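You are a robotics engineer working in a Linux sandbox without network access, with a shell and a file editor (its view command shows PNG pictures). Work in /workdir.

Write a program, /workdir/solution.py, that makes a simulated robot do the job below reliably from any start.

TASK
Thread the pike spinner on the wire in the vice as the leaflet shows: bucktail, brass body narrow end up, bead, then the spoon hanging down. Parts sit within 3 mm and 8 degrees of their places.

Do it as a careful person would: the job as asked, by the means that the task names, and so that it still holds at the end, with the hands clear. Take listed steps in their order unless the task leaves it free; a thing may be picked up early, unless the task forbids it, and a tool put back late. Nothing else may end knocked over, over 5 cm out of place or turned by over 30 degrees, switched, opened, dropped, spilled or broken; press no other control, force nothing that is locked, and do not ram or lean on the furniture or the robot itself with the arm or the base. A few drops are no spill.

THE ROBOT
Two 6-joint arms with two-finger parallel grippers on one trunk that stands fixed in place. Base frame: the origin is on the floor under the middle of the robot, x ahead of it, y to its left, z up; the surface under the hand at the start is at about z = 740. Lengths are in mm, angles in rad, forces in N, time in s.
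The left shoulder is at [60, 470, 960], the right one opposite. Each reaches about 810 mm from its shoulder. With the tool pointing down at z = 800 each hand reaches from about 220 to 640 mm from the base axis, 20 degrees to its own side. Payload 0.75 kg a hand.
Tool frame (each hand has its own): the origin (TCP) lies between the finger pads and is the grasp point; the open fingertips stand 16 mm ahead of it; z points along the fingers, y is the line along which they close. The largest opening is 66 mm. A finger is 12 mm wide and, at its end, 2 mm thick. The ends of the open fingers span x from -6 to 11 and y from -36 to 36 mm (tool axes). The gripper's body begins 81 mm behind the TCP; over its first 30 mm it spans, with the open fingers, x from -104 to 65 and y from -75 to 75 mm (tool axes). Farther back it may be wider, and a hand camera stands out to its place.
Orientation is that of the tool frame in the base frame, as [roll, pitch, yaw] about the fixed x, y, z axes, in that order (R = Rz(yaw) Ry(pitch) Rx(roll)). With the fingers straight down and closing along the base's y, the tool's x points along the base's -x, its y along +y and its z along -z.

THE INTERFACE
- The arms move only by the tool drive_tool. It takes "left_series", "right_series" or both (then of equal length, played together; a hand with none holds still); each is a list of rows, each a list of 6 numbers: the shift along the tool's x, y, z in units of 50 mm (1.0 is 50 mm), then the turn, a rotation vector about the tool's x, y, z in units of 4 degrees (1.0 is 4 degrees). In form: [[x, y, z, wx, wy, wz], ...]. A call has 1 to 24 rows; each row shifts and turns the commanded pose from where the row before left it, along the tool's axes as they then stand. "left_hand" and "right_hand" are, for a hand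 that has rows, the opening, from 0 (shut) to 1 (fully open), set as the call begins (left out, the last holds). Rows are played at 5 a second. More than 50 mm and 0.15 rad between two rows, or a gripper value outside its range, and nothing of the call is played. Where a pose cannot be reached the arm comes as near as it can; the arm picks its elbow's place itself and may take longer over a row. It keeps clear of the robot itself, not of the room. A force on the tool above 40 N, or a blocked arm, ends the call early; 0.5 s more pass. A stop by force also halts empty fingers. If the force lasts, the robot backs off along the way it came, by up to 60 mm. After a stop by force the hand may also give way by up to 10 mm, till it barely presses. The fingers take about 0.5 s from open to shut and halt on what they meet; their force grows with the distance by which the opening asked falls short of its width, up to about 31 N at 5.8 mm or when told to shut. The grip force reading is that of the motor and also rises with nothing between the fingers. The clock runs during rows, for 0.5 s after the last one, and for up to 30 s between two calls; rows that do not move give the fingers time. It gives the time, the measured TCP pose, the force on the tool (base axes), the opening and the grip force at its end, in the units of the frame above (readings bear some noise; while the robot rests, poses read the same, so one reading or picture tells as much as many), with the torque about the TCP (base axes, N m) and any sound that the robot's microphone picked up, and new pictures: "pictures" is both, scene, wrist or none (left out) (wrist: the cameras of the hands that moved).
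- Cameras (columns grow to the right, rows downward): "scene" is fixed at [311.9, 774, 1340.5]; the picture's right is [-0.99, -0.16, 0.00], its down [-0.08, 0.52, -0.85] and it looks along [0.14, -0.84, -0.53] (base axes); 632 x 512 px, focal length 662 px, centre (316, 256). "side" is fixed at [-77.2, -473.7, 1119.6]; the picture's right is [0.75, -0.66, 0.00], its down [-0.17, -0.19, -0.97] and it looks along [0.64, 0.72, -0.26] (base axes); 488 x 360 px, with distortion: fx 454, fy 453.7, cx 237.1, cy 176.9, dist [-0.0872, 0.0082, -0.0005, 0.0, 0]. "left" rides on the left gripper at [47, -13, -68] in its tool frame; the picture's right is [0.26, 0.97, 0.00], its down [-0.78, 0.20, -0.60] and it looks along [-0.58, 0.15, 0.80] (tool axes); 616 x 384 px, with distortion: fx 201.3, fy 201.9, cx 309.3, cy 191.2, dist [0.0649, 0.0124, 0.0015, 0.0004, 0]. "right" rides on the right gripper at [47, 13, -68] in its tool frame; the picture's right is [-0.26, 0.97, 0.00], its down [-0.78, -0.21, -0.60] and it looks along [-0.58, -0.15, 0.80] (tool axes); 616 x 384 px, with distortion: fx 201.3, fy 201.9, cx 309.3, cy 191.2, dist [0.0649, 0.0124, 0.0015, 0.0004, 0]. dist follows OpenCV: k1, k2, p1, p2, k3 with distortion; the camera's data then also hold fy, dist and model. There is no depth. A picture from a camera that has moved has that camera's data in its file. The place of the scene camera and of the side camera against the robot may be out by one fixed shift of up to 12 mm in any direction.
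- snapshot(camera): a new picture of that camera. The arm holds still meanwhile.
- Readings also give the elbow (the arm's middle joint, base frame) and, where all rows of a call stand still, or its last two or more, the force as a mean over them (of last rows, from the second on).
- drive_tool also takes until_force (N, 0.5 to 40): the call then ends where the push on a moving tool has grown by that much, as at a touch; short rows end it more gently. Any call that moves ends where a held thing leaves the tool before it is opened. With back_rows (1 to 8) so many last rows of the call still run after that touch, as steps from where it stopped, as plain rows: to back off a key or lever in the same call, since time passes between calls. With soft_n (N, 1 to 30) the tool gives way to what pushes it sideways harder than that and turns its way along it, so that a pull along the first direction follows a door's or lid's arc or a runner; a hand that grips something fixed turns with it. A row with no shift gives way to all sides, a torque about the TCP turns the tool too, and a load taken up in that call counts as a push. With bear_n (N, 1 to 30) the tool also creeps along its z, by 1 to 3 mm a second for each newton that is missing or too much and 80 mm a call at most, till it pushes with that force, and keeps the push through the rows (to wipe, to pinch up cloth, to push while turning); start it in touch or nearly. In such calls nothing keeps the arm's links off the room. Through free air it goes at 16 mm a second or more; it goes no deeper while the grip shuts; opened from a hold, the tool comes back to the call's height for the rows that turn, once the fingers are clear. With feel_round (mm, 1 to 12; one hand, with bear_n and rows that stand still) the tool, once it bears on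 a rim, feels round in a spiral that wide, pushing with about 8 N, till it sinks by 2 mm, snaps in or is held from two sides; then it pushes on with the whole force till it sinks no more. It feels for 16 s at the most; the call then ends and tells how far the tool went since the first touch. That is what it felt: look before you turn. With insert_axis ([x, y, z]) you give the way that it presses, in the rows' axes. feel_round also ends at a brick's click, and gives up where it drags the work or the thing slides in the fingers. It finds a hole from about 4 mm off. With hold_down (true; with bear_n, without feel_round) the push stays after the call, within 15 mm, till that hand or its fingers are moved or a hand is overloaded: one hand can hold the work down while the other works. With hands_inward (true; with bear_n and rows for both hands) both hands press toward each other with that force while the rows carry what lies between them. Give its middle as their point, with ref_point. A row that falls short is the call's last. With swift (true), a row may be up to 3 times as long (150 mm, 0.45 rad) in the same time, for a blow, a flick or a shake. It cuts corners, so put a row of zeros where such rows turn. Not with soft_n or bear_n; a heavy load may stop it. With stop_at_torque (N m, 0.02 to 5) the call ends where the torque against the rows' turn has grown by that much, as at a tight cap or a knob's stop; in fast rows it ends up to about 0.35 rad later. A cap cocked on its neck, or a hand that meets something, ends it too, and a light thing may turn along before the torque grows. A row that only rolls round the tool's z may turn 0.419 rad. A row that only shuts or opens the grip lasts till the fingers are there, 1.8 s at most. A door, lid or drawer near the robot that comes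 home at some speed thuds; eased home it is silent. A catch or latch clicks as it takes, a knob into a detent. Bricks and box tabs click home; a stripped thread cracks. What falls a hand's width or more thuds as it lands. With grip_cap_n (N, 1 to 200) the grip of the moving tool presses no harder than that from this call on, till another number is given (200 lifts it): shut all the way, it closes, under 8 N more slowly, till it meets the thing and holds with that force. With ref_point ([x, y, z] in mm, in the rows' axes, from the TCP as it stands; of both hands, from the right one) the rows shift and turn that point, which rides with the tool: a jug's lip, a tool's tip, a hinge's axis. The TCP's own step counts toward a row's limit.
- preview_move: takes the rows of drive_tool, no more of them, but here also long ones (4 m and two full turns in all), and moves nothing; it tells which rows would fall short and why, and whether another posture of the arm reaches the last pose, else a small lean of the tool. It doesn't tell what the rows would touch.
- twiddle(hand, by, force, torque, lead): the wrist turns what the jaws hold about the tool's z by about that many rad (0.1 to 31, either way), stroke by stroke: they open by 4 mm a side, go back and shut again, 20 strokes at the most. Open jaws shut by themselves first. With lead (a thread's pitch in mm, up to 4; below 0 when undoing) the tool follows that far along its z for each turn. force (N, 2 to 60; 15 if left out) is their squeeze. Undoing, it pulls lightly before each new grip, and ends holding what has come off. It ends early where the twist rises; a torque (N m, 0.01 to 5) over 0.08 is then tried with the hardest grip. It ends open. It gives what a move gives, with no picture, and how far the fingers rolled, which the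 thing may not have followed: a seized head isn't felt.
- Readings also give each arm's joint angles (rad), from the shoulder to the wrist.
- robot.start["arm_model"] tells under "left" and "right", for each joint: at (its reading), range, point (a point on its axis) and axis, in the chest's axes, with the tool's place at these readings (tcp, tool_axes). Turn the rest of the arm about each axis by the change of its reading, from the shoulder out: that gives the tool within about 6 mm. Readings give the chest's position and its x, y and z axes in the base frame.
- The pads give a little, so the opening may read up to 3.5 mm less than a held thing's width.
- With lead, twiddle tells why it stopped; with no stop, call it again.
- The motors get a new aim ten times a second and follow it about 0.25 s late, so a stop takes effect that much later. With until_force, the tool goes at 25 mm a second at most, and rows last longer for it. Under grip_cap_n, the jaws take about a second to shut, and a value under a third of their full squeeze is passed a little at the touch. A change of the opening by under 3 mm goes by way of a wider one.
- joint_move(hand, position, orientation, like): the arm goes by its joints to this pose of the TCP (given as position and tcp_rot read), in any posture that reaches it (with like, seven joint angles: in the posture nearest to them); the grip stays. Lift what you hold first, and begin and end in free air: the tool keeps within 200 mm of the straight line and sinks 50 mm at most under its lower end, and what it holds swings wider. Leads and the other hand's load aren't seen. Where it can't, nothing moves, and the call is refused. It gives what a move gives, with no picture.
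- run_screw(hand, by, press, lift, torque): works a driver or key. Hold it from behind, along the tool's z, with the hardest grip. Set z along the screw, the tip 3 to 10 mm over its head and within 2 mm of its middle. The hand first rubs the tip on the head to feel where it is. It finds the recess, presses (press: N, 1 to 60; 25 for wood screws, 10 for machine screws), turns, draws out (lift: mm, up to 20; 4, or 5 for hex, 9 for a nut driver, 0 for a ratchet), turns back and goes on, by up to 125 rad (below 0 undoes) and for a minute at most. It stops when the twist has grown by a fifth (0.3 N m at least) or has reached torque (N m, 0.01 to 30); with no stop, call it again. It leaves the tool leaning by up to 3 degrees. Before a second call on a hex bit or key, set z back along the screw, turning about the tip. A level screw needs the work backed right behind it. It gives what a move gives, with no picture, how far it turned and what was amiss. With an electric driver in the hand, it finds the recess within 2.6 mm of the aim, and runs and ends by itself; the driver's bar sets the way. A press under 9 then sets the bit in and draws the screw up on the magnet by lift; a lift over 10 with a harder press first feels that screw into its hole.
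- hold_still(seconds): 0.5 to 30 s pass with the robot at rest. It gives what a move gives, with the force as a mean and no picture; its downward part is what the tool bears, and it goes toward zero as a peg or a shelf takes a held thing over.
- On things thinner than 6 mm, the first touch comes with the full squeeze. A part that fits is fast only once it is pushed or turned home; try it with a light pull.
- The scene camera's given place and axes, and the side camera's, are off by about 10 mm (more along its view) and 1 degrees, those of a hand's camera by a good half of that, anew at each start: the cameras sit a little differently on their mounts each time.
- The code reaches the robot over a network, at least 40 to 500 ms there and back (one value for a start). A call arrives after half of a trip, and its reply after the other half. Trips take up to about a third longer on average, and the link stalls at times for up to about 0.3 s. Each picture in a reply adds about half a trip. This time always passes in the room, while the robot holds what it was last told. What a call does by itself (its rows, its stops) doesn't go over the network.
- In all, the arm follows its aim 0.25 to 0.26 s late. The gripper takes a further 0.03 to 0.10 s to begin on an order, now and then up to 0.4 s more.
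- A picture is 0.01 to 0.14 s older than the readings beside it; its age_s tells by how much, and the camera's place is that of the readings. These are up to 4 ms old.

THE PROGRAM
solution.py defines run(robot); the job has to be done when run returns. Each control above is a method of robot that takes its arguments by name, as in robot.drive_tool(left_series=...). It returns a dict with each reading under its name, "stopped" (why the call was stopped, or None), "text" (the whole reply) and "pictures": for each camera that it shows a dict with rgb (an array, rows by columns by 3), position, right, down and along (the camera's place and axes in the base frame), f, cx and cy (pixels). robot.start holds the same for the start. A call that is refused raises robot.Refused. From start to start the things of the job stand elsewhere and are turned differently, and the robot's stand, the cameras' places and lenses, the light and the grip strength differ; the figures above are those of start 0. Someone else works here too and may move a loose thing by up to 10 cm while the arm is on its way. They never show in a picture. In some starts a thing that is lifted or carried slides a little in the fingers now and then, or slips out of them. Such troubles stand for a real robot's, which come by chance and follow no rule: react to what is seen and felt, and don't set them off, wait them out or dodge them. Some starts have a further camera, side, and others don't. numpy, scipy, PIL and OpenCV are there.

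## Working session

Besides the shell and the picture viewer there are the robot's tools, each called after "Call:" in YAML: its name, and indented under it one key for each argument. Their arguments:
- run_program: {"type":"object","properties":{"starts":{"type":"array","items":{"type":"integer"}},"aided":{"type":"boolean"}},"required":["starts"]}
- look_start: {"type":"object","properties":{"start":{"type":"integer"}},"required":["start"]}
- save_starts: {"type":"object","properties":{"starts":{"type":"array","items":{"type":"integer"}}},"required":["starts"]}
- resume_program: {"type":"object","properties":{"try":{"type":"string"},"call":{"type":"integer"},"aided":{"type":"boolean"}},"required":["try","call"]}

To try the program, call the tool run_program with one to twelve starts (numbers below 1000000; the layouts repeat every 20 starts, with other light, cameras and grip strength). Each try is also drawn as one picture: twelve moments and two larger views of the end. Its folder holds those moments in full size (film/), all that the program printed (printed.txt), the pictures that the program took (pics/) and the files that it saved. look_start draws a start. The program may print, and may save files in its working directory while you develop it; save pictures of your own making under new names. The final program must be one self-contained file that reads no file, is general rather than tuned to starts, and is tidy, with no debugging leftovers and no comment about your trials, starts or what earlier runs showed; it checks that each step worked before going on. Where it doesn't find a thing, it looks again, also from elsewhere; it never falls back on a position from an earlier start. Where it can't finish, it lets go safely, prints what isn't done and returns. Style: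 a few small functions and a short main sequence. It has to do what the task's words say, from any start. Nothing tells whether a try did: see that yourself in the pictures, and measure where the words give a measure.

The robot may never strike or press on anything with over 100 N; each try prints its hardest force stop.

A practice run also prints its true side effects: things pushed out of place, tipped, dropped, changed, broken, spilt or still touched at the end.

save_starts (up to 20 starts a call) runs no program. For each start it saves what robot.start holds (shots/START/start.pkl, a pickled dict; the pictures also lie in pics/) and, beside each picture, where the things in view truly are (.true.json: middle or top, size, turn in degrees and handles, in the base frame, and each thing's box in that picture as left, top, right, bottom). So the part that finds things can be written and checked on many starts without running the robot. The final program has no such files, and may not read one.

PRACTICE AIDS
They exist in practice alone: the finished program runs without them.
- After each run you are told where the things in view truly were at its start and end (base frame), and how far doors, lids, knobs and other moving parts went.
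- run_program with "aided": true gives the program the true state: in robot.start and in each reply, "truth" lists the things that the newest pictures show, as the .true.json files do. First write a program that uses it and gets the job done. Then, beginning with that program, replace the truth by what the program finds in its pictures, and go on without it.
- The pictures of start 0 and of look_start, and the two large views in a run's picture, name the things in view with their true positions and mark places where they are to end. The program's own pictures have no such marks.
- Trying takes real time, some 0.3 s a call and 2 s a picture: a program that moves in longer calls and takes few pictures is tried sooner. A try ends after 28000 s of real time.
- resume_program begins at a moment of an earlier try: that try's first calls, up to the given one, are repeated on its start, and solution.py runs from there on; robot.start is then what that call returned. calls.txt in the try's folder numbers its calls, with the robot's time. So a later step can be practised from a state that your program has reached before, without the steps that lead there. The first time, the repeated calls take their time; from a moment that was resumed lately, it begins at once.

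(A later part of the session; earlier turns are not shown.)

```bash
cd /workdir && cat src/h_plan.py src/i_pick.py
```

```text
# ---------------------------------------------------------------- choosing a grasp

ORDER = ["bucktail", "body", "bead", "spoon"]
HALF_LENGTH = {"bucktail": 20, "body": 14, "bead": 7, "spoon": 7}
SEAT = {"bucktail": 832, "body": 866, "bead": 887, "spoon": 901}
ARRIVAL = {"bucktail": 25, "body": 25, "bead": 25, "spoon": 58}
BACK, SHOVE = frame([0, 0, -32]), 28
SPOTS = sorted(product((-72, -30, 15), (-165, -120, -75, 75, 120, 165)), key=lambda spot: spot[0] + abs(abs(spot[1]) - 115))
# Where a part can be pinched: the point on it, its width there, whether across or along the bore, and a cost.
PINCHES = {
    "bucktail": [((0, 0, -7), 22, 0, 0), ((0, 0, 0), 21, 0, 1)],
    "body": [((0, 0, -4), 14.8, 0, 0)],
    "bead": [((0, 0, 0), 15.4, 0, 0)],
    "spoon": [((0, 0, 1.5), 9.2, 0, 0)],
}
CARRYING_PINCHES = {
    "bucktail": [((0, 0, 0), 40, 90, 1)],
    "body": [((0, 0, 0), 28, 90, 1)],
    "bead": [((0, 0, 0), 14, 90, 0.5)],
}


class Grasp:
    """A way to take a part: hold is the part's pose in the tool's frame, opening the fingers' gap on the way in."""

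    def __init__(self, part, arm, hold, width, opening, cost):
        self.name, self.rest = part.name, part.pose
        self.arm, self.hold, self.width, self.opening, self.cost = arm, hold, width, opening, cost
        self.heading = None

    def tool_for(self, pose):
        return pose @ inverse(self.hold)

    def holds(self):
        """Whether the fingers stand as far apart as the part would keep them."""
        return abs(self.arm.width - self.width + 1.5) < 3.5


def pinches_blade(hold):
    """Whether fingers shut on the spoon's sleeve would come down on its blade."""
    blade = PIECES["spoon"][1]
    x, y, z = moved(hold, np.r_[blade, (blade[7:] + blade[:-7]) / 2]).T
    low, high, thick = finger_extent(16 - z)
    return ((z < 17) & (x > low - 0.5) & (x < high + 0.5) & (np.abs(y) > 4.6 + 0.096 * (16 - z))).any()


def walk(arm, poses):
    """Joint angles for poses that are passed one after the other, as far as that goes without a turn of the wrist."""
    last = None
    for pose in poses:
        q = arm.solve(pose, last)
        if q is None or (last is not None and np.abs(q - last).max() > 0.6):
            return
        yield (last := q)


def follow(arm, poses):
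    """Joint angles for all the poses, or None."""
    path = np.array(list(walk(arm, poses)))
    return path if len(path) == len(poses) else None


def strain(path):
    """How near a path comes to a straight wrist, a straight elbow or the end of a joint's range."""
    return (3 * max(0, 0.55 - np.abs(path[:, 4]).min()) + 2 * max(0, 0.65 - path[:, 2].min())
            + 2 * max(0, 0.25 - np.minimum(path - LOWEST, HIGHEST - path)[:, [1, 3, 4, 5]].min()))


def way_in(tool):
    """Tool poses for a grasp: at the part, lifted off it, and drawn back from it."""
    return [tool, nudged(tool, 14 * UP), tool @ BACK]


def deepest_grasp(arm, part, point, axes, width, gauges):
    """The grasp with these tool axes (in the part's frame) that reaches farthest past the point, or None."""
    rising = part.pose[2, :3] @ axes
    for depth, gap in product((8, 6, 5, 4, 3, 2.2), gauges):
        hold = inverse(frame(point - axes @ [3.2 - 0.45 * (8 - depth) * rising[0], 0, 16 - depth], axes))
        path = follow(arm, way_in(part.pose @ inverse(hold)))
        if path is None or gauges[gap](path[2]) < -5:
            return None
        if gauges[gap](path[0]) > 0.4 and gauges[gap](path[2]) > 6 and not (width < 10 and pinches_blade(hold)):
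            cost = strain(path) + 0.3 * max(0, 6 - depth) + 0.05 * (16 - gap) + 2 * abs(rising[1])
            return Grasp(part, arm, hold, width, width + gap, cost + 0.05 * max(0, 20 - gauges[gap](path[2])))
    return None


def grasps(room, part, pinches, tilts):
    """All feasible grasps of the part as it lies, the best first."""
    found = []
    for arm, (point, width, roll, extra) in product(room.arms, pinches):
        gauges = {gap: room.gauge(arm, width + gap, but=[part.name], alone=True, stroke=gap) for gap in (16, 9)}
        for tilt, spin in product(tilts, bearing(part.pose[2]) + np.arange(0, 360, 9)):
            axes = pointing(spin, tilt, roll)
            rising = part.pose[2, :3] @ axes
            if rising[2] < -0.45 and abs(rising[1]) < 0.4:
                grasp = deepest_grasp(arm, part, point, axes, width, gauges)
                if grasp:
                    grasp.cost += extra + 2 * room.balked(grasp.tool_for(part.pose))
                    found.append(grasp)
    return sorted(found, key=lambda grasp: grasp.cost)


def on_wire(height, turn=0):
    """The pose of a part on the wire's line, with its origin at that height and turned by so many degrees."""
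    return frame(height * UP, rot_z(np.radians(turn)))


def spin_for(hold, heading):
    """The turn of a held part on the wire at which the hand comes from that heading."""
    return heading - bearing(inverse(hold)[:3, 2])


def best_heading(room, name, arm, hold):
    """The cost of threading a part so held, and the heading from which the hand best comes; None if it cannot."""
    clearance = room.gauge(arm, 36, but=["stack", name], alone=True)
    facing, options = heading_of(arm, UP), []
    for heading in facing + np.arange(-70, 71, 10):
        tools = [on_wire(z, spin_for(hold, heading)) @ inverse(hold)
                 for z in np.linspace(WIRE_TOP + HALF_LENGTH[name] + ARRIVAL[name], SEAT[name] - 3, 4)]
        path = follow(arm, tools + [tools[-1] @ BACK])
        if path is not None and clearance(path[3]) > 5 and clearance(path[0]) > 20:
            crowding = max(0, (heading - facing) * arm.sign * -1) / 50
            options.append((strain(path) + np.ptp(path[:4, 3]) + abs(heading - facing) / 100 + crowding, heading))
    return min(options, default=None)


def threading_grasp(room, part, favoured=None):
    """The best grasp that lets the same hand thread the part, or None."""
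    options, headings = [], {}
    for grasp in grasps(room, part, PINCHES[part.name], range(34, 113, 6)):
        up = grasp.hold[:3, 2]
        key = (grasp.arm.side, round(up[2], 2))
        if key not in headings:
            headings[key] = best_heading(room, part.name, grasp.arm, grasp.hold)
        if headings[key]:
            cost, grasp.heading = headings[key]
            grasp.cost += cost + 2 * max(0, -up[2] - 0.65) + 2 * max(0, up[2])
            grasp.cost -= 0.7 * (grasp.arm is favoured)
            options.append(grasp)
    return min(options, key=lambda grasp: grasp.cost, default=None)


def resting_places(room, grasp):
    """Poses on free spots of the board in which the hand can leave the part lying as it did (on its side, if upside down)."""
    clearance = room.gauge(grasp.arm, grasp.width + 9, but=[grasp.name], alone=True)
    others, hinge = room.obstacles(grasp.arm, [grasp.name], True), grasp.tool_for(grasp.rest)[:3, 1]
    for spot in SPOTS:
        options = []
        for tip, turn in product((0,) if grasp.rest[2, 2] > -0.7 else (90, -90), np.radians(range(0, 360, 20))):
            axes = rot_z(turn) @ rot_about(tip * hinge) @ grasp.rest[:3, :3]
            points = np.vstack(PIECES[grasp.name]) @ axes.T
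            pose = frame([*(spot - points.mean(0)[:2]), BOARD - points[:, 2].min()], axes)
            path = follow(grasp.arm, way_in(grasp.tool_for(pose)))
            free = apart(Part(grasp.name, pose).balls(), others) > 14
            if free and path is not None and clearance(path[0]) > -1 and clearance(path[2]) > 6:
                options.append((strain(path), pose))
        yield from sorted(options, key=lambda option: option[0])[:1 if stands(grasp.rest) else None]


def relay(room, part):
    """A grasp, and a pose to carry the part to, from which it is best taken for threading; None if there is none."""
    carrying = grasps(room, part, PINCHES[part.name] + CARRYING_PINCHES.get(part.name, []), range(-180, 180, 12))
    options = []
    for grasp in carrying[:12:3]:
        for cost, pose in islice(resting_places(room, grasp), 24):
            onward = threading_grasp(room, Part(part.name, pose))
            if onward:
                options.append((grasp.cost + cost + onward.cost, grasp, pose))
                if cost + onward.cost < 1.2:
                    break
        if options:
            return min(options, key=lambda option: option[0])[1:]
    return None


def shoves(room, part):
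    """Ways to push the part towards open ground: the cost, the arm, the fingers' gap, the direction and the tool's poses."""
    balls = part.balls()
    middle, others = balls[:, :3].mean(0), room.obstacles(None, [part.name], True)
    for heading in range(0, 360, 20):
        way, side, _ = rot_z(np.radians(heading)).T
        gaps = [apart(balls + np.r_[way * along, 0], others) for along in np.linspace(0, SHOVE, 8)]
        start, end = middle + way * (((balls[:, :3] - middle) @ way - balls[:, 3]).min() - 9), middle + SHOVE * way
        uphill = ground([start, end]).max() > ground(middle)
        if min(gaps[1:]) < min(gaps[0] - 3, 2) or uphill or room.behind_leaflet(end) > -25:
            continue
        cost = np.linalg.norm(end[:2] - SPOTS, axis=1).min() / 50 - min(gaps[-1], 25) / 10
        for arm, turn, tilt, roll in product(room.arms, (0, 60, -60, 120, -120), (-20, 0, 20, 40), (0, 180)):
            gap = 0 if turn else 0.35 * np.ptp(balls[:, :3] @ side)
            axes = pointing(heading + turn, tilt, roll)
            first = frame([*start[:2], ground(middle) + 4 + abs(tilt) / 11] - axes @ [3.2, 0, 16], axes)
            tools = [nudged(first, ahead * way + up * UP) for ahead, up in ((0, 35), (0, 0), (SHOVE + 4, 0), (SHOVE - 4, 35))]
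            path, clearance = follow(arm, tools), room.gauge(arm, gap, but=[part.name], alone=True)
            if path is not None and min(map(clearance, [path[0], *np.linspace(path[1], path[2], 6), path[3]])) > 2.5:
                price = cost + strain(path) + abs(tilt - 20) / 60 - gap / 8
                yield price, arm, gap, way, [nudged(tool, -3 * UP) for tool in tools]


# ---------------------------------------------------------------- looking for a part

def survey(room, views, names, least=0.5):
    """Note where the named parts are, from pictures of the whole table."""
    for name in names:
        pose, fit = locate(room, name, views)
        if fit > least:
            room.loose[name] = Part(name, pose)


def only(room, arm):
    """Clear the table for this arm and open its fingers."""
    park(room, room.other(arm))
    if arm.width < OPEN - 3:
        arm.grip(OPEN)


def look_from(room, arm, target, sides, distance=140):
    """Pictures of the target from about these headings and tilts, as far as the hand gets there."""
    views = []
    for heading, tilt in sides:
        q = viewpoint(room, arm, target, distance, heading, tilt, 15)
        if q is not None:
            travel(room, arm, q, 20)
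            views.append(arm.look())
    return views


def bore_scores(view, centre, axes):
    """For each direction, how clearly the view shows the bead's bore along it; negative where it should and does not."""
    centre = refine(silhouette("bead"), [view], frame(centre), [1, 1, 1, 0.1, 0.1, 0.1], 0.01)[0][:3, 3]
    eye, side = unit(view.pose[:3, 3] - centre), across(view, centre)
    angles, facing = np.linspace(0, 2 * np.pi, 12, endpoint=False), axes @ eye
    mouths = centre + 6.3 * (np.sign(facing)[:, None] * axes)[:, None]
    rings = mouths + 2.6 * (np.outer(np.cos(angles), side) + np.outer(np.sin(angles), np.cross(eye, side)))
    red = np.log(view.rgb[..., 0] + 10)
    darkness = np.quantile(sample(red, view.pixels(rings)), 0.25, axis=1) - sample(red, view.pixels(mouths))[:, 0]
    return (np.clip(np.nan_to_num(darkness), 0, 1) - 0.2) * ramp(np.abs(facing), 0.4, 0.7)


def find_bore(room, arm, centre, views):
    """The bead's pose, from these pictures and from more along the likeliest line of its bore."""
    axes = np.array([pointing(heading, 180 - tilt)[:, 2] for tilt in range(0, 91, 3)
                     for heading in np.linspace(0, 360, int(120 * np.sin(np.radians(tilt))) + 1, endpoint=False)])
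    axes *= np.where(axes @ [-1, 0, 1] < 0, -1, 1)[:, None]
    scores, tried = sum(bore_scores(view, centre, axes) for view in views), 0
    for _ in range(5):
        axis = axes[(scores - tried).argmax()]
        if scores.max() > 0.75:
            break
        tried = tried + 0.3 * (np.abs(axes @ axis) > 0.9)
        for view in look_from(room, arm, centre, [(bearing(-axis) + turn, 55) for turn in (-20, 20)]):
            scores = scores + bore_scores(view, centre, axes)
    axis = axes[scores.argmax()]
    return frame(centre, np.eye(3) if axis[2] > 0.96 else rot_z(np.radians(bearing(axis))) @ rot_y(np.arccos(axis[2])))


def inspect(room, part, least):
    """Look at the part from nearby and correct its pose; returns the arm that did, or None if the part is not there."""
    plan, target = threading_grasp(room, part), moved(part.pose, [4, 0, -10] if part.name == "spoon" else [0, 0, 0])
    first = plan.arm if plan else room.arms[int(target[1] < room.arms[0].base[1, 3])]
    for arm in (first, room.other(first)):
        only(room, arm)
        views = look_from(room, arm, target, [(heading_of(arm, target) + turn, tilt) for turn, tilt in ((-40, 38), (40, 38), (0, 12))])
        if views:
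            pose, fit = match(part.name, views, part.pose[:3, 3])
            if fit < 0.75:
                pose, fit = max((pose, fit), locate(room, part.name, views), key=lambda found: found[1])
            if fit < least:
                return None
            part.pose = find_bore(room, arm, pose[:3, 3], views) if part.name == "bead" else pose
            return arm
    return None


def find(room, name):
    """The part as it lies now and the arm that saw it; where it is gone, the table is searched for it."""
    for ahead, outward, least in ((0, 0, 0.6), (-70, 130, 0.55), (90, 100, 0.5), (0, 0, 0.5), (0, None, 0.45)):
        arm = name in room.loose and inspect(room, room.loose[name], least)
        if arm:
            return room.loose[name], arm
        room.loose.pop(name, None)
        if outward is not None:
            views = []
            for arm in room.arms:
                only(room, arm)
                views += overview(room, arm, ahead, outward)
            survey(room, views + [fixed_view(room.robot, room.scene)], ORDER[ORDER.index(name):], least - 0.1)
    raise Lost(f"the {name} is not to be found")


# ---------------------------------------------------------------- picking up and setting down

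def recheck(arm, part, reach):
    """Correct the part's pose by a picture from where the hand is; it has to be there still."""
    view, outline = arm.look(), silhouette(part.name)
    shifts = sideways(view, part.pose[:3, 3], reach)
    shift = shifts[(outline_scores(outline, [view], part.pose, shifts) - 0.01 * np.linalg.norm(shifts, axis=1)).argmax()]
    turn = 0.1 if stands(part.pose) or part.name == "bead" else 2
    pose, fit = refine(outline, [view], nudged(part.pose, shift), [0.3, 0.3, 0.3, turn, turn, turn], 0.01, (3, 2))
    if fit < 0.4:
        raise Trouble(f"the {part.name} is not where it was")
    part.pose = pose


def hold_board(room, arm, near):
    """Press the board down with the shut fingers, as close to the point as the hand gets."""
    clearance = room.gauge(arm, 0)
    spots = plan_grid(np.linspace(-90, 90, 7), np.linspace(-190, 190, 13), BOARD).reshape(-1, 3)
    spots = sorted(spots, key=lambda spot: np.linalg.norm(spot - near))
    for spot, tilt, turn, roll in product(spots, (0, 20, 40), (0, 30, -30, 60), (0, 90, -90, 180)):
        axes = pointing(heading_of(arm, spot) + turn * arm.sign, tilt, roll)
        tool = frame(spot - axes @ [3.2, 0, 16], axes)
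        path = follow(arm, [nudged(tool, up * UP) for up in (45, 20, -25)])
        if path is not None and clearance(path[0]) > 20 and clearance(path[1]) > 14:
            arm.grip(0)
            travel(room, arm, path[0], 15)
            for depth in range(-4, 25, 4):
                arm.go(nudged(tool, -depth * UP), pace=4)
                if arm.force[2] > 22:
                    break
            return
    raise Trouble(f"the {arm.side} hand cannot hold the board down")


def pull_free(room, arm):
    """Draw a part off a pin on which it sticks, while the other hand holds the board down; tells whether it came."""
    helper, tool = room.other(arm), arm.tool()
    arm.go(tool)
    hold_board(room, helper, tool[:3, 3])
    for up in range(12, 41, 4):
        short = arm.go(nudged(tool, up * UP), pace=3)[2]
        if short < 4 or up - short > 8:
            break
    if short > 4:
        arm.go(tool)
    helper.go(nudged(helper.tool(), 45 * UP))
    return short < 4


def close_on(room, part, grasp):
    """Bring the fingers round the part and shut them; grasp.hold then tells how it sits in the hand."""
    arm = grasp.arm
    only(room, arm)
    travel(room, arm, follow(arm, way_in(grasp.tool_for(part.pose)))[2], 15)
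    recheck(arm, part, 6)
    arm.grip(grasp.opening)
    arm.go(way_in(grasp.tool_for(part.pose))[2])
    arm.go(grasp.tool_for(part.pose) @ frame([0, 0, -8]), within=1.5, tries=2)
    recheck(arm, part, 1.5)
    if np.linalg.norm(arm.go(grasp.tool_for(part.pose), within=1, tries=4, pace=4)) > 3:
        raise Trouble(f"the fingers do not get round the {part.name}")
    grasp.hold = inverse(arm.tool()) @ part.pose
    arm.grip(grasp.width + 4)
    arm.grip(0)
    if not grasp.holds():
        raise Trouble(f"the {part.name} is not between the fingers")


def pick(room, part, grasp):
    """Take the part and lift it."""
    room.balks.append(grasp.tool_for(part.pose))
    close_on(room, part, grasp)
    arm, tool = grasp.arm, grasp.arm.tool()
    stuck = arm.go(nudged(tool, 14 * UP))[2] > 7
    if stuck and not pull_free(room, arm):
        raise Shifted(f"the {part.name} does not come off the board")
    arm.held = grasp
    del room.loose[part.name]
    room.balks.clear()
    arm.go(nudged(tool @ BACK, 14 * UP))
    if stuck:
        raise Shifted(f"the {part.name} stuck on a pin of the board")


def let_go(arm):
    """Open the fingers a little and draw them back."""
    tool, width, arm.held = arm.tool(), arm.width, None
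    arm.grip(width + 4.5)
    arm.grip(width + 11)
    arm.go(tool @ BACK)


def set_down(room, grasp, pose):
    """Leave the held part on the board in that pose."""
    arm = grasp.arm
    travel(room, arm, arm.solve(nudged(grasp.tool_for(pose), 35 * UP), bend=0.05), 15)
    arm.go(nudged(grasp.tool_for(pose), 6 * UP))
    arm.go(nudged(grasp.tool_for(pose), -2.5 * UP), pace=2)
    room.loose[grasp.name] = Part(grasp.name, pose)
    let_go(arm)


def shove(room, part):
    """Push a part that cannot be taken as it lies a little way, with the fingers' edges."""
    options = sorted(shoves(room, part), key=lambda option: option[0])
    if not options:
        raise Lost(f"the {part.name} lies where no hand can take it")
    _, arm, gap, way, tools = options[0]
    only(room, arm)
    arm.grip(gap)
    travel(room, arm, arm.solve(tools[0]), 15)
    for tool in tools[1:]:
        arm.go(tool, within=1.5, tries=2, pace=5)
    part.pose = nudged(part.pose, 0.8 * SHOVE * way)
    room.balks.clear()
```

```bash
cd /workdir && cat src/j_wire.py src/k_thread.py src/l_turn.py src/m_main.py
```

```text
# ---------------------------------------------------------------- seeing the wire and the part in the hand

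def across(view, point):
    """The level direction at right angles to the view's line of sight to the point."""
    return unit(np.cross(point - view.pose[:3, 3], UP))


def sideways(view, point, reach):
    """A square grid of shifts at right angles to the view's line of sight to the point."""
    side, steps = across(view, point), np.arange(-reach, reach + 0.1, 0.5)
    return plan_grid(steps, steps, 0).reshape(-1, 3) @ [side, unit(np.cross(side, point - view.pose[:3, 3])), UP]


def find_wire(view, tip, reach, part):
    """How far across from tip the view shows the wire, or None where the part covers it or other lines rival it."""
    heights, offsets = np.arange(-42, -3, 0.75), np.arange(-reach - 2, reach + 2.05, 0.1)
    points = tip + heights[:, None, None] * UP + offsets[:, None] * across(view, tip)
    strip = gaussian_filter1d(sample(view.tone, view.pixels(points)), 1, axis=0)
    covered = behind_fingers(view, moved(inverse(view.pose), points.reshape(-1, 3)), 1.5)
    covered |= part.hides(view.pose[:3, 3], 2 * points.reshape(-1, 3) - view.pose[:3, 3], 1.5)
    strip[covered.reshape(strip.shape[:2])] = np.nan
    ridge = np.minimum(*(np.linalg.norm(strip[:, 20:-20] - beside, axis=2) for beside in (strip[:, 4:-36], strip[:, 36:-4])))
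    shown, offsets = np.isfinite(ridge).sum(0), offsets[20:-20]
    score = gaussian_filter1d(np.nansum(ridge / (ridge + 4), 0) / (shown + 12), 2)
    score, best = score - np.quantile(score, 0.3), score.argmax()
    away = np.abs(offsets - offsets[best])
    near = np.maximum(score - 0.6 * score[best], 0) * (away < 1.4)
    in_sight = shown[best] > 12 and shown[np.abs(offsets) < reach / 2].min() > 12
    beyond_doubt = score[best] > 0.15 and score[away > 2].max() < 0.7 * score[best]
    return near @ offsets / near.sum() if in_sight and beyond_doubt else None


def fingertips(width, name, hold):
    """The outline of the ends of two fingers that hold a part, as another camera sees them."""
    def outline(view, pose):
        fingers, kept = finger_frames(pose, width), []
        for finger, other in (fingers, fingers[::-1]):
            points, normals = rim(view, finger, FINGER, 120)
            seen, free = moved(finger, points), points[:, 2] > -15
            free &= ~hidden(inverse(other)[:3, 3], moved(inverse(other), seen), FINGER_FACES, -0.9)
            free &= ~Part(name, pose @ hold).hides(np.zeros(3), seen, -0.9)
            kept.append(np.c_[moved(inverse(pose), seen), normals][free])
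        return np.hsplit(np.vstack(kept), [3])
    return outline


def find_hand(view, arm, name, hold):
    """Shift the other hand's view so that it shows this hand where it is reckoned to be; returns the shift."""
    tool = arm.tool()
    shifts = sideways(view, tool[:3, 3], 17)
    fingers = outline_scores(fingertips(arm.width, name, hold), [view], tool, shifts)
    part = outline_scores(silhouette(name), [view], tool @ hold, shifts).reshape(int(len(shifts) ** 0.5), -1)
    shift = shifts[(fingers + 0.7 * cv2.dilate(part, np.ones((13, 13))).ravel() - 0.0005 * (shifts ** 2).sum(1)).argmax()]
    view.pose = nudged(view.pose, -shift)
    view.fingers = view.fingers + finger_frames(inverse(view.pose) @ tool, arm.width)
    return shift


def rough_holds(name, views, tool, hold):
    """The holds that fit the views best: one close to the given hold and one after a long slide."""
    steps = np.arange(-14, 14.1, 0.7)
    sight = unit(hold[:3, 3] - moved(inverse(tool), views[0].pose[:3, 3]))
    slides = np.outer(steps, unit(np.cross(sight, [0, 1, 0])))
    tilts = range(-16, 17, 4) if len(views) > 1 and name != "bead" else [0]
    options, outline = ([], []), silhouette(name)
    for depth, tilt, roll in product(1.2 * np.arange(-13, 9), tilts, range(-28, 29, 7) if name == "spoon" else [0]):
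        guess = nudged(hold, depth * sight * [1, 0, 1] - [0, hold[1, 3], 0], [0, tilt, 0]) @ frame(axes=rot_about([0, 0, roll]))
        scores = outline_scores(outline, views, tool @ guess, slides @ tool[:3, :3].T) - (tilt / 60) ** 2 - (roll / 150) ** 2
        for kept, doubt in zip(options, (1, 0.05)):
            weighed = scores - doubt * (0.002 * steps ** 2 + 0.004 * depth ** 2)
            kept.append((weighed.max(), nudged(guess, slides[weighed.argmax()])))
    return [max(kept, key=lambda option: option[0])[1] for kept in options]


def fit_hold(name, views, tool, hold):
    """How the part sits in the hand, from the hand's own view and maybe the other hand's; and how well that fits."""
    def fitted(pose):
        def placed(x, view):
            return inverse(view.pose) @ nudged(pose, x[:3] + x[6] * UP * views.index(view), x[3:6])

        spread = np.repeat([0.5, 0.01 if name == "bead" else 2, 0.5], [3, 3, 1])
        x, shares = fit_edges(views, "rgb", silhouette(name, 60), placed, spread, (3, 2, 2), 3)
        return inverse(tool) @ nudged(pose, x[:3], x[3:6]), shares.mean()

    near, far = (fitted(tool @ guess) for guess in rough_holds(name, views, tool, hold))
    return far if far[1] > near[1] + 0.07 else near


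# ---------------------------------------------------------------- threading

class Aim:
    """A held part and the wire's tip, both as the holding arm has to reckon with them."""

    def __init__(self, grasp):
        self.name, self.grasp, self.arm = grasp.name, grasp, grasp.arm
        self.tip, self.sightings = WIRE_TOP * UP, {}

    def part(self):
        return Part(self.name, self.arm.tool() @ self.grasp.hold)

    def mouth(self):
        """Where the lower end of the part's bore is, from the wire's tip."""
        return moved(self.part().pose, [0, 0, -HALF_LENGTH[self.name]]) - self.tip

    def tool(self, gap, beside=(0, 0)):
        """The tool pose that holds the part upright, with its lower end so far above the tip."""
        axes = rot_z(np.radians(spin_for(self.grasp.hold, self.grasp.heading)))
        return self.grasp.tool_for(frame(self.tip + [*beside, HALF_LENGTH[self.name] + gap], axes))

    def note_wire(self, view, key, reach):
        """Correct the tip's place by where the view shows the wire; tells whether that bears out what was known."""
        top = self.tip + min(0, self.mouth()[2]) * UP
        offset = find_wire(view, top, reach, self.part())
        if offset is None:
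            return False
        normal = across(view, top)
        self.sightings[key] = (normal, normal @ top + offset)
        normals, places = map(np.array, zip(*self.sightings.values()))
        self.tip = self.tip + np.linalg.lstsq(normals, places - normals @ self.tip, rcond=0.1)[0]
        return abs(offset) < 4

    def note_hold(self, views):
        hold, fit = fit_hold(self.name, views, self.arm.tool(), self.grasp.hold)
        if fit < 0.3 + 0.07 * len(views) or not self.grasp.holds():
            raise Trouble(f"the {self.name} does not sit in the fingers as it should")
        self.grasp.hold = hold

    def sight_alone(self):
        """See the part and the wire with the holding hand's camera, stepping aside if the part covers the wire."""
        for step in (0, 32, -32, 20, -20):
            self.arm.go(nudged(self.tool(16 - abs(step) / 2.5), step * (self.tool(16) @ self.grasp.hold)[:3, 1]))
            view = self.arm.look()
            if step == 0:
                self.note_hold([view])
            seen = self.note_wire(view, "own", 9)
            self.arm.go(self.tool(16))
            if seen:
                return
        raise Shifted("the wire is not to be seen")

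    def sight(self, watcher, reach=4):
        """See the part and the wire with both hands' cameras; tells whether the watcher saw the wire as expected."""
        own, other = self.arm.look(), watcher.look()
        self.tip[2] = WIRE_TOP - find_hand(other, self.arm, self.name, self.grasp.hold)[2] / 2
        self.note_hold([own, other])
        self.note_wire(own, "own", 4)
        return self.note_wire(other, "other", reach)


def watch(room, aim):
    """Bring the other hand to a side from which its camera sees the wire; returns that arm."""
    watcher = room.other(aim.arm)
    for turn in (90, 72, 108, 81):
        heading = aim.grasp.heading + turn * watcher.sign
        travel(room, watcher, viewpoint(room, watcher, aim.tip + 5 * UP, 140, heading, 85, 20), 20)
        if aim.sight(watcher, 9):
            return watcher
    raise Shifted("the wire is not to be seen from the side")


def slip_on(aim, watcher, beside):
    """Try to bring the part down over the wire's tip; tells whether the wire is then in its bore."""
    arm = aim.arm
    for _ in range(3):
        arm.go(aim.tool(8, beside))
        if np.linalg.norm(arm.go(aim.tool(3.5, beside), pace=3)[:2]) < 1:
            break
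    for gap in (-7, -16):
        if arm.go(aim.tool(gap, beside), pace=2.5)[2] < (-5 if gap < -10 else -6):
            return False
    aim.sight(watcher)
    return aim.mouth()[2] < -10 and np.linalg.norm(aim.mouth()[:2]) < aim.grasp.width / 3


def lower(aim):
    """Slide the part down the wire till just above its seat, giving way to where the wire guides it."""
    bottom = SEAT[aim.name] + 2 - HALF_LENGTH[aim.name] - WIRE_TOP
    for gap in np.linspace(aim.mouth()[2], bottom, int((aim.mouth()[2] - bottom) / 18) + 2)[1:]:
        aim.tip[:2] += 0.4 * aim.mouth()[:2]
        if aim.arm.go(aim.tool(gap), pace=4)[2] < -9 and gap > bottom + 5:
            raise Trouble(f"the {aim.name} sticks on the wire")


def lift_off(grasp):
    """Take a part that is held on or next to the wire up clear of it."""
    x, y, z = (grasp.arm.tool() @ grasp.hold)[:3, 3]
    if np.hypot(x, y) < 25 and z > SEAT[grasp.name] - 10:
        for _ in np.arange(z, WIRE_TOP + HALF_LENGTH[grasp.name] + ARRIVAL[grasp.name] - 8, 15):
            grasp.arm.go(nudged(grasp.arm.tool(), 15 * UP), pace=5)


def thread(room, grasp):
    """Take the held part over the wire's tip and down to its seat."""
    arm, aim = grasp.arm, Aim(grasp)
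    travel(room, arm, arm.solve(aim.tool(ARRIVAL[grasp.name]), bend=0.1), 20)
    aim.sight_alone()
    watcher = watch(room, aim)
    for ahead, left in ((0, 0), (0, 0), (1.7, 0), (-1.7, 0), (0, 1.7), (0, -1.7)):
        arm.go(aim.tool(10))
        aim.sight(watcher)
        if slip_on(aim, watcher, rot_z(np.radians(grasp.heading))[:2, :2] @ [ahead, left]):
            park(room, watcher)
            return lower(aim)
        arm.go(nudged(arm.tool(), (8 - aim.mouth()[2]) * UP), pace=5)
    raise Trouble(f"the {grasp.name} does not go on the wire")


# ---------------------------------------------------------------- the parts on the wire

BLADE_WAY, BLADE_LEAN = -90, np.radians(8)


def seated(name, yaw):
    """The parts up to the named one on their seats; the spoon hangs with its blade leaning in."""
    return [Part(each, on_wire(SEAT[each], yaw) @ frame(axes=rot_y(BLADE_LEAN * (each == "spoon"))))
            for each in ORDER[:ORDER.index(name) + 1]]


def stack_shift(view, parts):
    """How well the view shows the parts on the wire, and how far beside their reckoned place."""
    middle = on_wire(np.mean([part.pose[2, 3] for part in parts]))

    def outline(view, _):
        kept = []
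        for part in parts:
            points, normals = silhouette(part.name, 30, [other for other in parts if other is not part])(view, inverse(view.pose) @ part.pose)
            kept.append(np.c_[moved(inverse(middle) @ part.pose, points), normals])
        return np.hsplit(np.vstack(kept), [3])

    shifts = sideways(view, middle[:3, 3], 11)
    scores = outline_scores(outline, [view], middle, shifts) - 0.0003 * (shifts ** 2).sum(1)
    return scores.max(), shifts[scores.argmax()]


def fit_on_seat(name, views):
    """The pose on its seat that fits the part best to the views, and how well it does."""
    def rough(yaws):
        return max(yaws, key=lambda yaw: sum(stack_shift(view, seated(name, yaw))[0] for view in views))

    yaw = rough(rough(range(0, 360, 12)) + np.arange(-9, 10, 3)) if name == "spoon" else 0
    *below, part = parts = seated(name, yaw)
    for view in views:
        view.pose = nudged(view.pose, -stack_shift(view, parts)[1])
    return refine(silhouette(name, 60, below), views, part.pose, [0.4, 0.4, 0.4, 1.5, 1.5, 6], 0.5, (3, 2, 2))


def on_seat(room, name):
    """The part's pose if the hands' cameras show it on its seat, or else None."""
    views = []
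    for arm in sorted(room.arms, key=lambda arm: np.linalg.norm(arm.tool()[:2, 3])):
        only(room, arm)
        views += look_from(room, arm, (SEAT[name] - 15) * UP, [(heading_of(arm, UP) + 20 * arm.sign, 80)], 130)
    pose, fit = fit_on_seat(name, views)
    return pose if fit > 0.58 else None


def turns_for(room, grasp, yaw):
    """The yaws through which a hand that holds the spoon on the wire gets its blade nearest to its place."""
    arm, error, options = grasp.arm, wrapped(BLADE_WAY - yaw), []
    clearance = room.gauge(arm, 26, but=["stack", "spoon"], alone=True)

    def free(q):
        back = arm.solve(arm.tool(q) @ BACK, q, bend=0.12)
        return back is not None and (q > LOWEST).all() and (q < HIGHEST).all() and clearance(q) > 8

    for turn in (error, error - 360 * np.sign(error)):
        turns = np.linspace(yaw, yaw + turn, int(abs(turn) / 7) + 2)
        path = takewhile(free, walk(arm, (grasp.tool_for(on_wire(SEAT["spoon"], each)) for each in turns)))
        options.append(list(turns[:len(list(path))]))
    return min(options, key=lambda turns: abs(wrapped(BLADE_WAY - turns[-1])) + len(turns) / 10 if turns else 999)


def swivel(grasp, turns):
    """Turn the held spoon about the wire, giving way to it."""
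    centre = (grasp.arm.tool() @ grasp.hold)[:3, 3]
    for turn in turns[1:]:
        centre[:2] -= 0.4 * grasp.arm.go(grasp.tool_for(frame(centre, rot_z(np.radians(turn)))), pace=6)[:2]


def sleeve_grasp(room, yaw):
    """The grasp on the threaded spoon's sleeve that turns it best, and the yaws it passes."""
    options, spoon = [], Part("spoon", on_wire(SEAT["spoon"], yaw))
    for arm, tilt, side, askew in product(room.arms, (40, 55, 70, 85), (0, 180), range(-30, 31, 10)):
        axes = pointing(side + askew, tilt)
        grasp = Grasp(spoon, arm, inverse(frame(2 * UP - axes @ [3.2, 0, 11], axes)), 9.2, 26, abs(askew) / 8 + abs(tilt - 60) / 15)
        tool = grasp.tool_for(spoon.pose)
        path = follow(arm, [tool @ BACK, tool])
        turns = [] if path is None or pinches_blade(grasp.hold) else turns_for(room, grasp, yaw)
        if len(turns) > 1:
            cost = grasp.cost + 2 * strain(path) + 10 * room.balked(tool)
            options.append((abs(wrapped(BLADE_WAY - turns[-1])) + cost, grasp, turns))
    if not options:
        raise Lost("no hand gets at the spoon to turn it")
    return min(options, key=lambda option: option[0])[1:]


def turn_spoon(room, yaw):
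    """Pinch the threaded spoon's sleeve and turn the blade towards its place."""
    grasp, turns = sleeve_grasp(room, yaw)
    arm, tool = grasp.arm, grasp.tool_for(grasp.rest)
    only(room, arm)
    room.balks.append(tool)
    travel(room, arm, arm.solve(tool @ BACK), 15)
    seen = nudged(tool, stack_shift(arm.look(), seated("spoon", yaw))[1])
    arm.grip(grasp.opening)
    arm.go(seen @ BACK)
    arm.go(seen @ frame([0, 0, -10]), within=1.5, tries=2)
    arm.go(nudged(tool, stack_shift(arm.look(), seated("spoon", yaw))[1]), tries=3, pace=4)
    arm.grip(grasp.width + 4)
    arm.grip(0)
    if grasp.holds():
        swivel(grasp, turns)
        room.balks.clear()
    let_go(arm)


# ---------------------------------------------------------------- the job

def recover(room):
    """Set down what a hand still holds and take both hands clear."""
    for arm in sorted(room.arms, key=lambda arm: bool(arm.held)):
        grasp = arm.held
        with suppress(Trouble):
            if grasp and grasp.holds():
                lift_off(grasp)
                for _, pose in islice(resting_places(room, grasp), 1):
                    set_down(room, grasp, pose)
            elif room.gauge(arm, arm.width)(arm.joints) < 15:
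                let_go(arm)
            else:
                arm.held = None
        park(room, arm)


def attempt(room, name, patience):
    """Thread the part or, if it lies awkwardly, bring it to where it can be taken for that."""
    part, arm = find(room, name)
    grasp = threading_grasp(room, part, arm)
    detour = (grasp is None or grasp.cost > patience) and relay(room, part)
    if len(room.balks) > 2 or not (grasp or detour):
        shove(room, part)
    elif detour:
        pick(room, part, detour[0])
        set_down(room, *detour)
    else:
        pick(room, part, grasp)
        thread(room, grasp)
        if name == "spoon":
            swivel(grasp, turns_for(room, grasp, spin_for(grasp.hold, grasp.heading)))
        let_go(grasp.arm)


def put_on(room, name):
    """Get the part onto its seat on the wire; returns its pose there."""
    for patience in np.arange(2.5, 8.5, 0.5):
        try:
            attempt(room, name, patience)
        except Lost:
            raise
        except Trouble as trouble:
            print(f"Trying again: {trouble}.")
            recover(room)
            if isinstance(trouble, Shifted):
                survey(room, calibrate(room), ORDER[ORDER.index(name):])
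        pose = None if name in room.loose else on_seat(room, name)
        if pose is not None:
            return pose
    raise Lost(f"the {name} did not go on the wire")


def set_blade(room, pose):
    """Turn the threaded spoon till its blade hangs on the side that the leaflet shows."""
    for _ in range(8):
        if pose is None:
            raise Lost("the spoon is not to be seen on its seat")
        room.loose["spoon"], yaw = Part("spoon", pose), bearing(pose[:3, 0])
        if abs(wrapped(yaw - BLADE_WAY)) < 4:
            return
        try:
            turn_spoon(room, yaw)
        except Trouble as trouble:
            print(f"Trying again: {trouble}.")
            recover(room)
        pose = on_seat(room, "spoon")
    raise Lost("the spoon does not stay turned as it should")


def run(robot):
    room, steps = Room(robot), [f"threading the {name}" for name in ORDER] + ["turning the blade to the right"]
    try:
        survey(room, calibrate(room), ORDER)
        for name in ORDER:
            pose = put_on(room, name)
            steps.pop(0)
        set_blade(room, pose)
        print("The spinner is threaded.")
    except (Trouble, robot.Refused) as trouble:
        print(f"Not done: {', '.join(steps)}; {trouble}.")
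    with suppress(Trouble, robot.Refused):
        recover(room)
```

```bash
cd /workdir && ls runs/043_start57 | head -40; ls runs/043_start57/pics | wc -l; sed -n 60,185p runs/043_start57/calls.txt | cut -c1-220; cat dev/x6.py; cat dev/pics.py
```

```text
calls.txt
ck_182.pkl
ck_42.pkl
ck_83.pkl
d_hold_112.pkl
d_hold_117.pkl
d_hold_120.pkl
d_hold_129.pkl
d_hold_136.pkl
d_hold_143.pkl
d_hold_154.pkl
d_hold_161.pkl
d_hold_67.pkl
d_hold_72.pkl
d_match_51.pkl
d_match_93.pkl
d_seat_182.pkl
film
film.png
log.txt
pics
printed.txt
solution.py
180
60 116.5 s drive_tool
61 118.4 s drive_tool
62 119.9 s drive_tool
63 121.8 s drive_tool
64 126.5 s drive_tool
65 127.4 s joint_move
66 128.9 s drive_tool
67 129.8 s drive_tool
68 132.0 s drive_tool
69 136.0 s drive_tool
70 137.0 s joint_move
71 137.9 s drive_tool
72 138.9 s drive_tool
73 144.7 s drive_tool
74 145.6 s joint_move
75 149.0 s drive_tool
76 150.0 s joint_move
77 151.9 s drive_tool
78 154.4 s drive_tool
79 156.3 s drive_tool
80 159.4 s drive_tool
81 161.6 s drive_tool
82 167.6 s drive_tool
83 168.5 s joint_move
84 171.4 s drive_tool
85 176.0 s drive_tool
86 176.9 s joint_move
87 177.8 s drive_tool
88 183.3 s drive_tool
89 184.2 s joint_move
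90 185.1 s drive_tool
91 188.4 s drive_tool
92 189.3 s joint_move
93 190.2 s drive_tool
94 195.9 s drive_tool
95 197.0 s joint_move
96 198.0 s drive_tool
97 200.1 s drive_tool
98 201.4 s drive_tool
99 203.1 s drive_tool
100 204.0 s drive_tool
101 205.7 s drive_tool
102 207.0 s drive_tool
103 208.4 s drive_tool
104 209.7 s drive_tool
105 211.6 s drive_tool
106 213.5 s drive_tool
107 215.0 s drive_tool
108 216.9 s drive_tool
109 221.4 s drive_tool
110 222.3 s joint_move
111 223.8 s drive_tool
112 224.7 s drive_tool
113 226.6 s drive_tool
114 231.4 s drive_tool
115 232.3 s joint_move
116 233.2 s drive_tool
117 234.2 s drive_tool
118 237.2 s drive_tool
119 238.1 s drive_tool
120 239.1 s drive_tool
121 242.1 s drive_tool
122 243.8 s drive_tool
123 245.2 s drive_tool
124 246.7 s drive_tool
125 248.8 s drive_tool
126 250.5 s drive_tool
127 251.9 s drive_tool
128 252.8 s drive_tool
129 253.7 s drive_tool
130 256.4 s drive_tool
131 258.0 s drive_tool
132 260.3 s drive_tool
133 261.8 s drive_tool
134 263.1 s drive_tool
135 264.0 s drive_tool
136 265.0 s drive_tool
137 267.8 s drive_tool
138 269.3 s drive_tool
139 271.6 s drive_tool
140 273.1 s drive_tool
141 274.5 s drive_tool
142 275.4 s drive_tool
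143 276.4 s drive_tool
144 278.7 s drive_tool
145 280.2 s drive_tool
146 281.5 s drive_tool
147 283.1 s drive_tool
148 284.4 s drive_tool
149 285.9 s drive_tool
150 288.0 s drive_tool
151 289.5 s drive_tool
152 290.8 s drive_tool
153 291.7 s drive_tool
154 292.7 s drive_tool
155 295.0 s drive_tool
156 296.5 s drive_tool
157 298.9 s drive_tool
158 300.4 s drive_tool
159 301.7 s drive_tool
160 302.6 s drive_tool
161 303.6 s drive_tool
162 306.1 s drive_tool
163 307.6 s drive_tool
164 310.1 s drive_tool
165 311.6 s drive_tool
166 313.3 s drive_tool
167 315.0 s drive_tool
168 316.9 s drive_tool
169 321.7 s drive_tool
170 322.6 s joint_move
171 324.5 s drive_tool
172 328.0 s drive_tool
173 328.9 s joint_move
174 331.0 s drive_tool
175 335.6 s drive_tool
176 336.5 s joint_move
177 337.4 s drive_tool
178 342.1 s drive_tool
179 343.0 s joint_move
180 348.3 s drive_tool
181 349.2 s joint_move
182 350.1 s drive_tool
183 355.6 s drive_tool
184 356.5 s joint_move
185 358.9 s drive_tool
from tracer import *
def run(robot): sol.run(traced(robot))
from hook import *
import sys
run,first,n=sys.argv[1],int(sys.argv[2]),int(sys.argv[3])
L=[f for f in sorted(glob.glob(f'/workdir/runs/{run}/pics/*.png'),key=lambda f:int(f.split('/')[-1].split('_')[0])) if int(f.split('/')[-1].split('_')[0])>=first][:n]
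o=[]
for f in L:
    i=cv2.imread(f); c=i[50:300,183:433] if 'scene' not in f else cv2.resize(i,(250,250)); c=cv2.resize(c,None,fx=1.3,fy=1.3,interpolation=cv2.INTER_CUBIC); c=(255*(c/255)**.7).astype(np.uint8); cv2.putText(c,f.split('/')[-1],(3,12),0,.45,(0,255,255)); o.append(c)
show(o,4)
```

View /workdir/runs/043_start57/film.png

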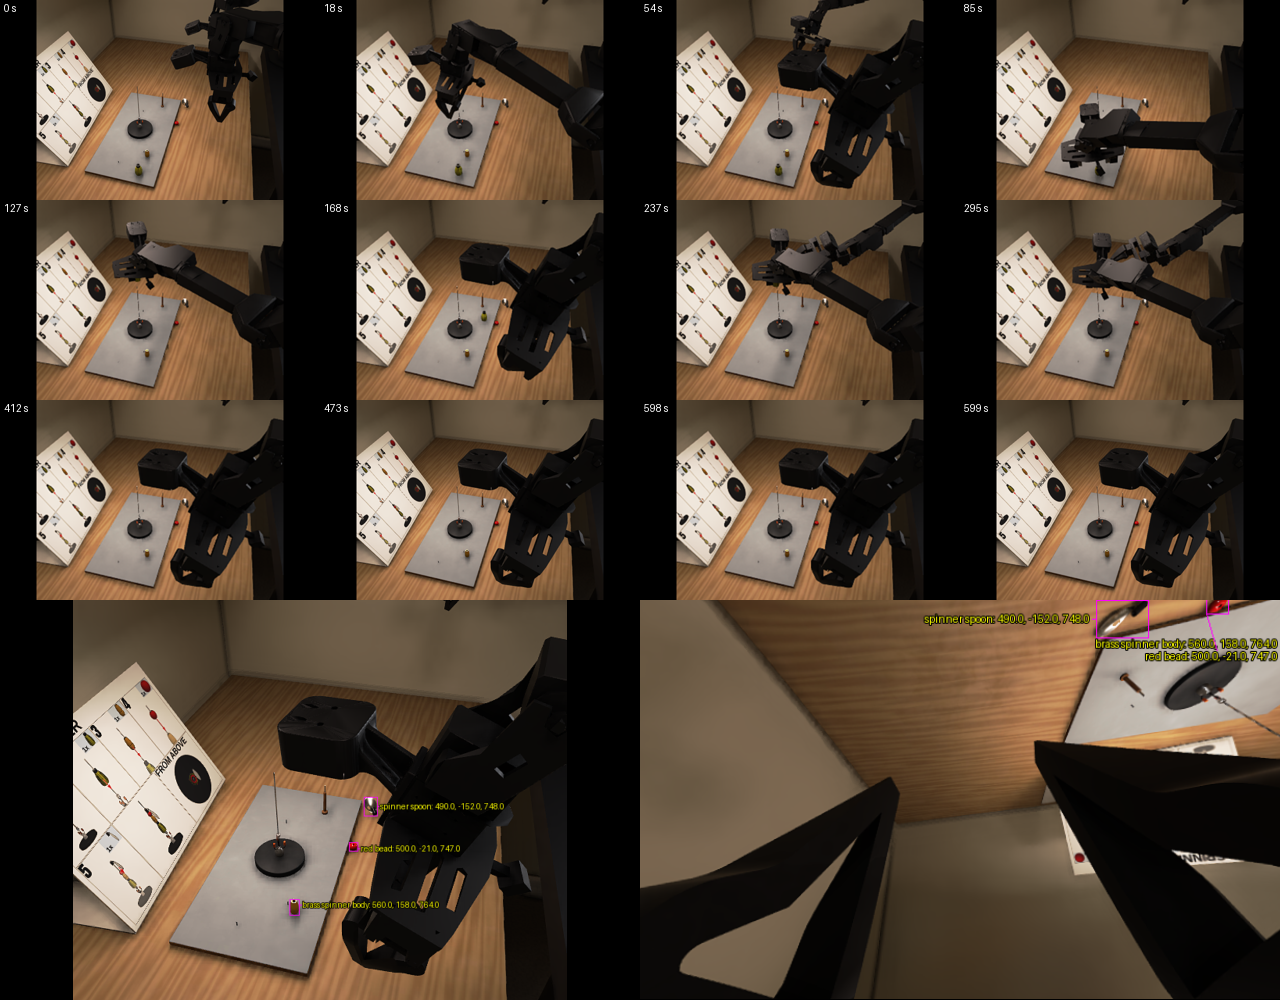

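```bash
cd /workdir && ls runs/043_start57/pics | grep png | tr '\n' ' '; cat dev/t35.py; cat dev/t21.py; cat dev/tracer.py
```

```text
000_left.png 000_right.png 000_scene.png 000_side.png 001_scene.png 012_left.png 016_left.png 019_left.png 023_left.png 027_left.png 034_right.png 037_right.png 041_right.png 045_right.png 049_right.png 053_scene.png 057_left.png 061_left.png 065_left.png 069_left.png 074_left.png 085_left.png 090_left.png 091_right.png 110_left.png 113_left.png 117_left.png 120_left.png 125_left.png 139_left.png 143_left.png 144_right.png 147_left.png 148_right.png 157_left.png 158_right.png 164_left.png 166_right.png 172_left.png 173_right.png 184_left.png 185_right.png 192_left.png 193_right.png 211_left.png 217_right.png 222_left.png 225_left.png 229_left.png 232_left.png 235_left.png 241_right.png 244_right.png 247_right.png 250_right.png 253_right.png 257_scene.png 260_left.png 263_left.png 266_left.png 270_left.png 273_left.png 278_right.png 281_right.png 285_right.png 288_right.png 291_right.png 294_scene.png 297_left.png 300_left.png 303_left.png 307_left.png 310_left.png 315_right.png 318_right.png 321_right.png 325_right.png 328_right.png 331_scene.png 334_left.png 337_left.png 340_left.png 343_left.png 347_left.png 352_right.png 355_right.png 358_right.png 361_right.png 364_right.png 368_scene.png from hook import *
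import sys
cs=[]
for f in sys.argv[1:]:
    name,W,tool,hold,o,t=load('/workdir/runs/'+f+'.pkl'); W=[fat(v) for v in W]
    n,fit=fit_hold(name,W,tool,hold)
    print(f,'given',hold[:3,3],hold[:3,:3].round(2).tolist(),'\n   fit',n[:3,3],round(fit,2),np.degrees(Rotation.from_matrix(hold[:3,:3].T@n[:3,:3]).as_rotvec()))
    for v in W:
        at=moved(tool@hold,[6,0,-15])
        cs.append(draw(name,v,tool@hold,.2,(300,360),at).text('given')); cs.append(draw(name,v,tool@n,.2,(300,360),at).text(f[4:]+' %.2f'%fit))
show(cs,6)
from hook import *
import sys
cs=[]
for f in sys.argv[1:]:
    name,V,tool,hold,o,t=load('/workdir/runs/'+f); print(f,hold[:3,3],o[0][:3,3],o[1],t)
    for v in V:
        fat(v); p=tool@o[0]; p0=tool@hold
        c=Crop(v,moved(p0,[4,0,-14]),.3,(330,330),.6).text(f[4:])
        c.dots(moved(p0,silhouette(name)(v,inverse(v.pose)@p0)[0]),(0,0,255)).dots(moved(p,silhouette(name)(v,inverse(v.pose)@p)[0])); cs.append(c)
show(cs,4)
from hook import *
import traceback
S={}
def true(k):
    r=S['robot']
    if k not in r.truth or r.start_vice is None: return ''
    t=r.truth[k]; return f"true {rel(r,k)} y{t['yaw']:.0f} t{t['tilt']}"
def pp(T): return f'{T[:3,3].round(1)} {angles(T)}'
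def dump(kind,o):
    n=S['robot'].n; save(f'd_{kind}_{n}.pkl',o)
def slimv(v):
    v=lean(copy(v)); v.rgb=v.rgb.astype(np.float16); return v
def wrap(name,after=None,before=None,owner=sol):
    f=getattr(owner,name); f=getattr(f,'orig',f)
    def g(*a,**k):
        if before: before(*a,**k)
        o=f(*a,**k)
        if after: after(o,*a,**k)
        return o
    g.orig=f; setattr(owner,name,g)
def L(*a): log(S['robot'].n,*a)
def install(robot):
    S['robot']=robot
    wrap('attempt',before=lambda room,name,p: checkpoint(robot,room,f'{robot.n}',k=name))
    wrap('turn_spoon',before=lambda room,yaw: checkpoint(robot,room,f'{robot.n}',k='turn',yaw=yaw))
    wrap('shove',lambda o,room,part: L('shoved to',pp(part.pose),true(part.name)))
    wrap('survey',lambda o,room,v,names,least=0: L('survey',*[f'{k} {room.loose[k].pose[:3,3].round()}' for k in room.loose]))
    def m(o,name,views,place,reach=9):
        if traceback.extract_stack()[-3].name=='inspect':
            L('match',name,len(views),round(o[1],2),pp(o[0]),true(name))
            if o[1]<.7: dump('match',(name,[slimv(v) for v in views],place,o))
    wrap('match',m)
    def fb(o,room,arm,c,views): L('bore',pp(o))
    wrap('find_bore',fb)
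    wrap('relay',lambda o,room,part: L('relay',o and (o[0].arm.side,o[0].width,pp(o[1]))))
    wrap('pick',lambda o,room,part,g: L('  picked w',g.arm.width,'hold',g.hold[:3,3]),lambda room,part,g: L('pick',g.name,g.arm.side,round(g.cost,1),'hold',g.hold[:3,3],g.hold[:3,2],'heading',g.heading and round(g.heading)))
    wrap('set_down',lambda o,room,g,pose: L('set down',pp(pose)))
    wrap('sight',lambda o,a,w,r=4: L('    sight' if o else '    SIGHT','tip',a.tip.round(1),'mouth',a.mouth().round(1),'hold',a.grasp.hold[:3,3].round(1),S['shares'],true(a.name)),owner=Aim)
    def fh(o,name,views,tool,hold):
        S['shares']=round(o[1],2); S['pend']=(name,[slimv(v) for v in views],tool,hold,o,true(name)); dump('hold',S['pend'])
        if len(views)==1: L('    alone',o[0][:3,3].round(1),S['shares'])
    wrap('fit_hold',fh)
    wrap('lower',lambda o,a: L('  lowered',(a.part().pose[:3,3]-a.tip+[0,0,942]).round(1),robot.last[a.arm.side+'_ft_force']))
    wrap('swivel',lambda o,g,t: L('  swivel',g.arm.side,np.round(t[:1]+t[-1:]),'w',g.arm.width,'at',pp(g.arm.tool()@g.hold),'yaw',round(bearing((g.arm.tool()@g.hold)[:3,0]))))
    wrap('sleeve_grasp',lambda o,room,yaw: L('sleeve',o[0].arm.side,o[0].hold[:3,2],round(bearing(inverse(o[0].hold)[:3,2]))))
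    def al(o,v,parts):
        if traceback.extract_stack()[-3].name=='turn_spoon': L('    align',round(o[0],2),o[1].round(1))
    wrap('stack_shift',al)
    def seat(o,name,views):
        L('seat',name,len(views),round(o[1],2),pp(o[0]),'yaw',round(bearing(o[0][:3,0])),true(name),'vice',true('vice')); dump('seat',(name,[slimv(v) for v in views],o,robot.truth.get(name)))
    wrap('fit_on_seat',seat)
    def pr(*a): L('PRINT',*a); builtins.print(robot.n,*[str(x)[:110] for x in a])
    sol.print=pr
def traced(robot):
    robot=Rec(robot); robot.start_vice=robot.truth['vice']['centre'] if 'vice' in robot.truth else None
    install(robot); return robot
```

```bash
cd /workdir/dev && rm -f ../v/a.png; python3 t21.py 043_start57/d_hold_67.pkl 043_start57/d_hold_72.pkl 043_start57/d_hold_112.pkl 043_start57/d_hold_117.pkl 043_start57/d_hold_120.pkl 043_start57/d_hold_129.pkl 043_start57/d_hold_161.pkl
```

```text
043_start57/d_hold_67.pkl [-1.26  0.72  3.36] [10.79  0.22  2.77] 0.5108695652173914 true [ -1.   6. 972.] y-111 t1
043_start57/d_hold_72.pkl [10.79  0.22  2.77] [9.86 0.02 1.43] 0.5339181286549708 true [  4.  -1. 982.] y-110 t3
043_start57/d_hold_112.pkl [0.13 0.55 2.61] [0.98 0.13 1.71] 0.4578313253012048 true [  0.   4. 972.] y-120 t1
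043_start57/d_hold_117.pkl [0.98 0.13 1.71] [ 0.5   0.45 -3.06] 0.5894886363636364 true [  1.   3. 974.] y-122 t2
043_start57/d_hold_120.pkl [ 0.5   0.45 -3.06] [ 1.11  0.09 -5.88] 0.5063953488372093 true [  0.   3. 967.] y-122 t10
043_start57/d_hold_129.pkl [ 1.11  0.09 -5.88] [ 0.03  0.58 -7.96] 0.5902255639097744 true [  3.   3. 972.] y-128 t4
043_start57/d_hold_161.pkl [-0.4   0.06 -8.77] [-0.21  0.17 -8.7 ] 0.5801282051282052 true [  3.   2. 967.] y-131 t4
```

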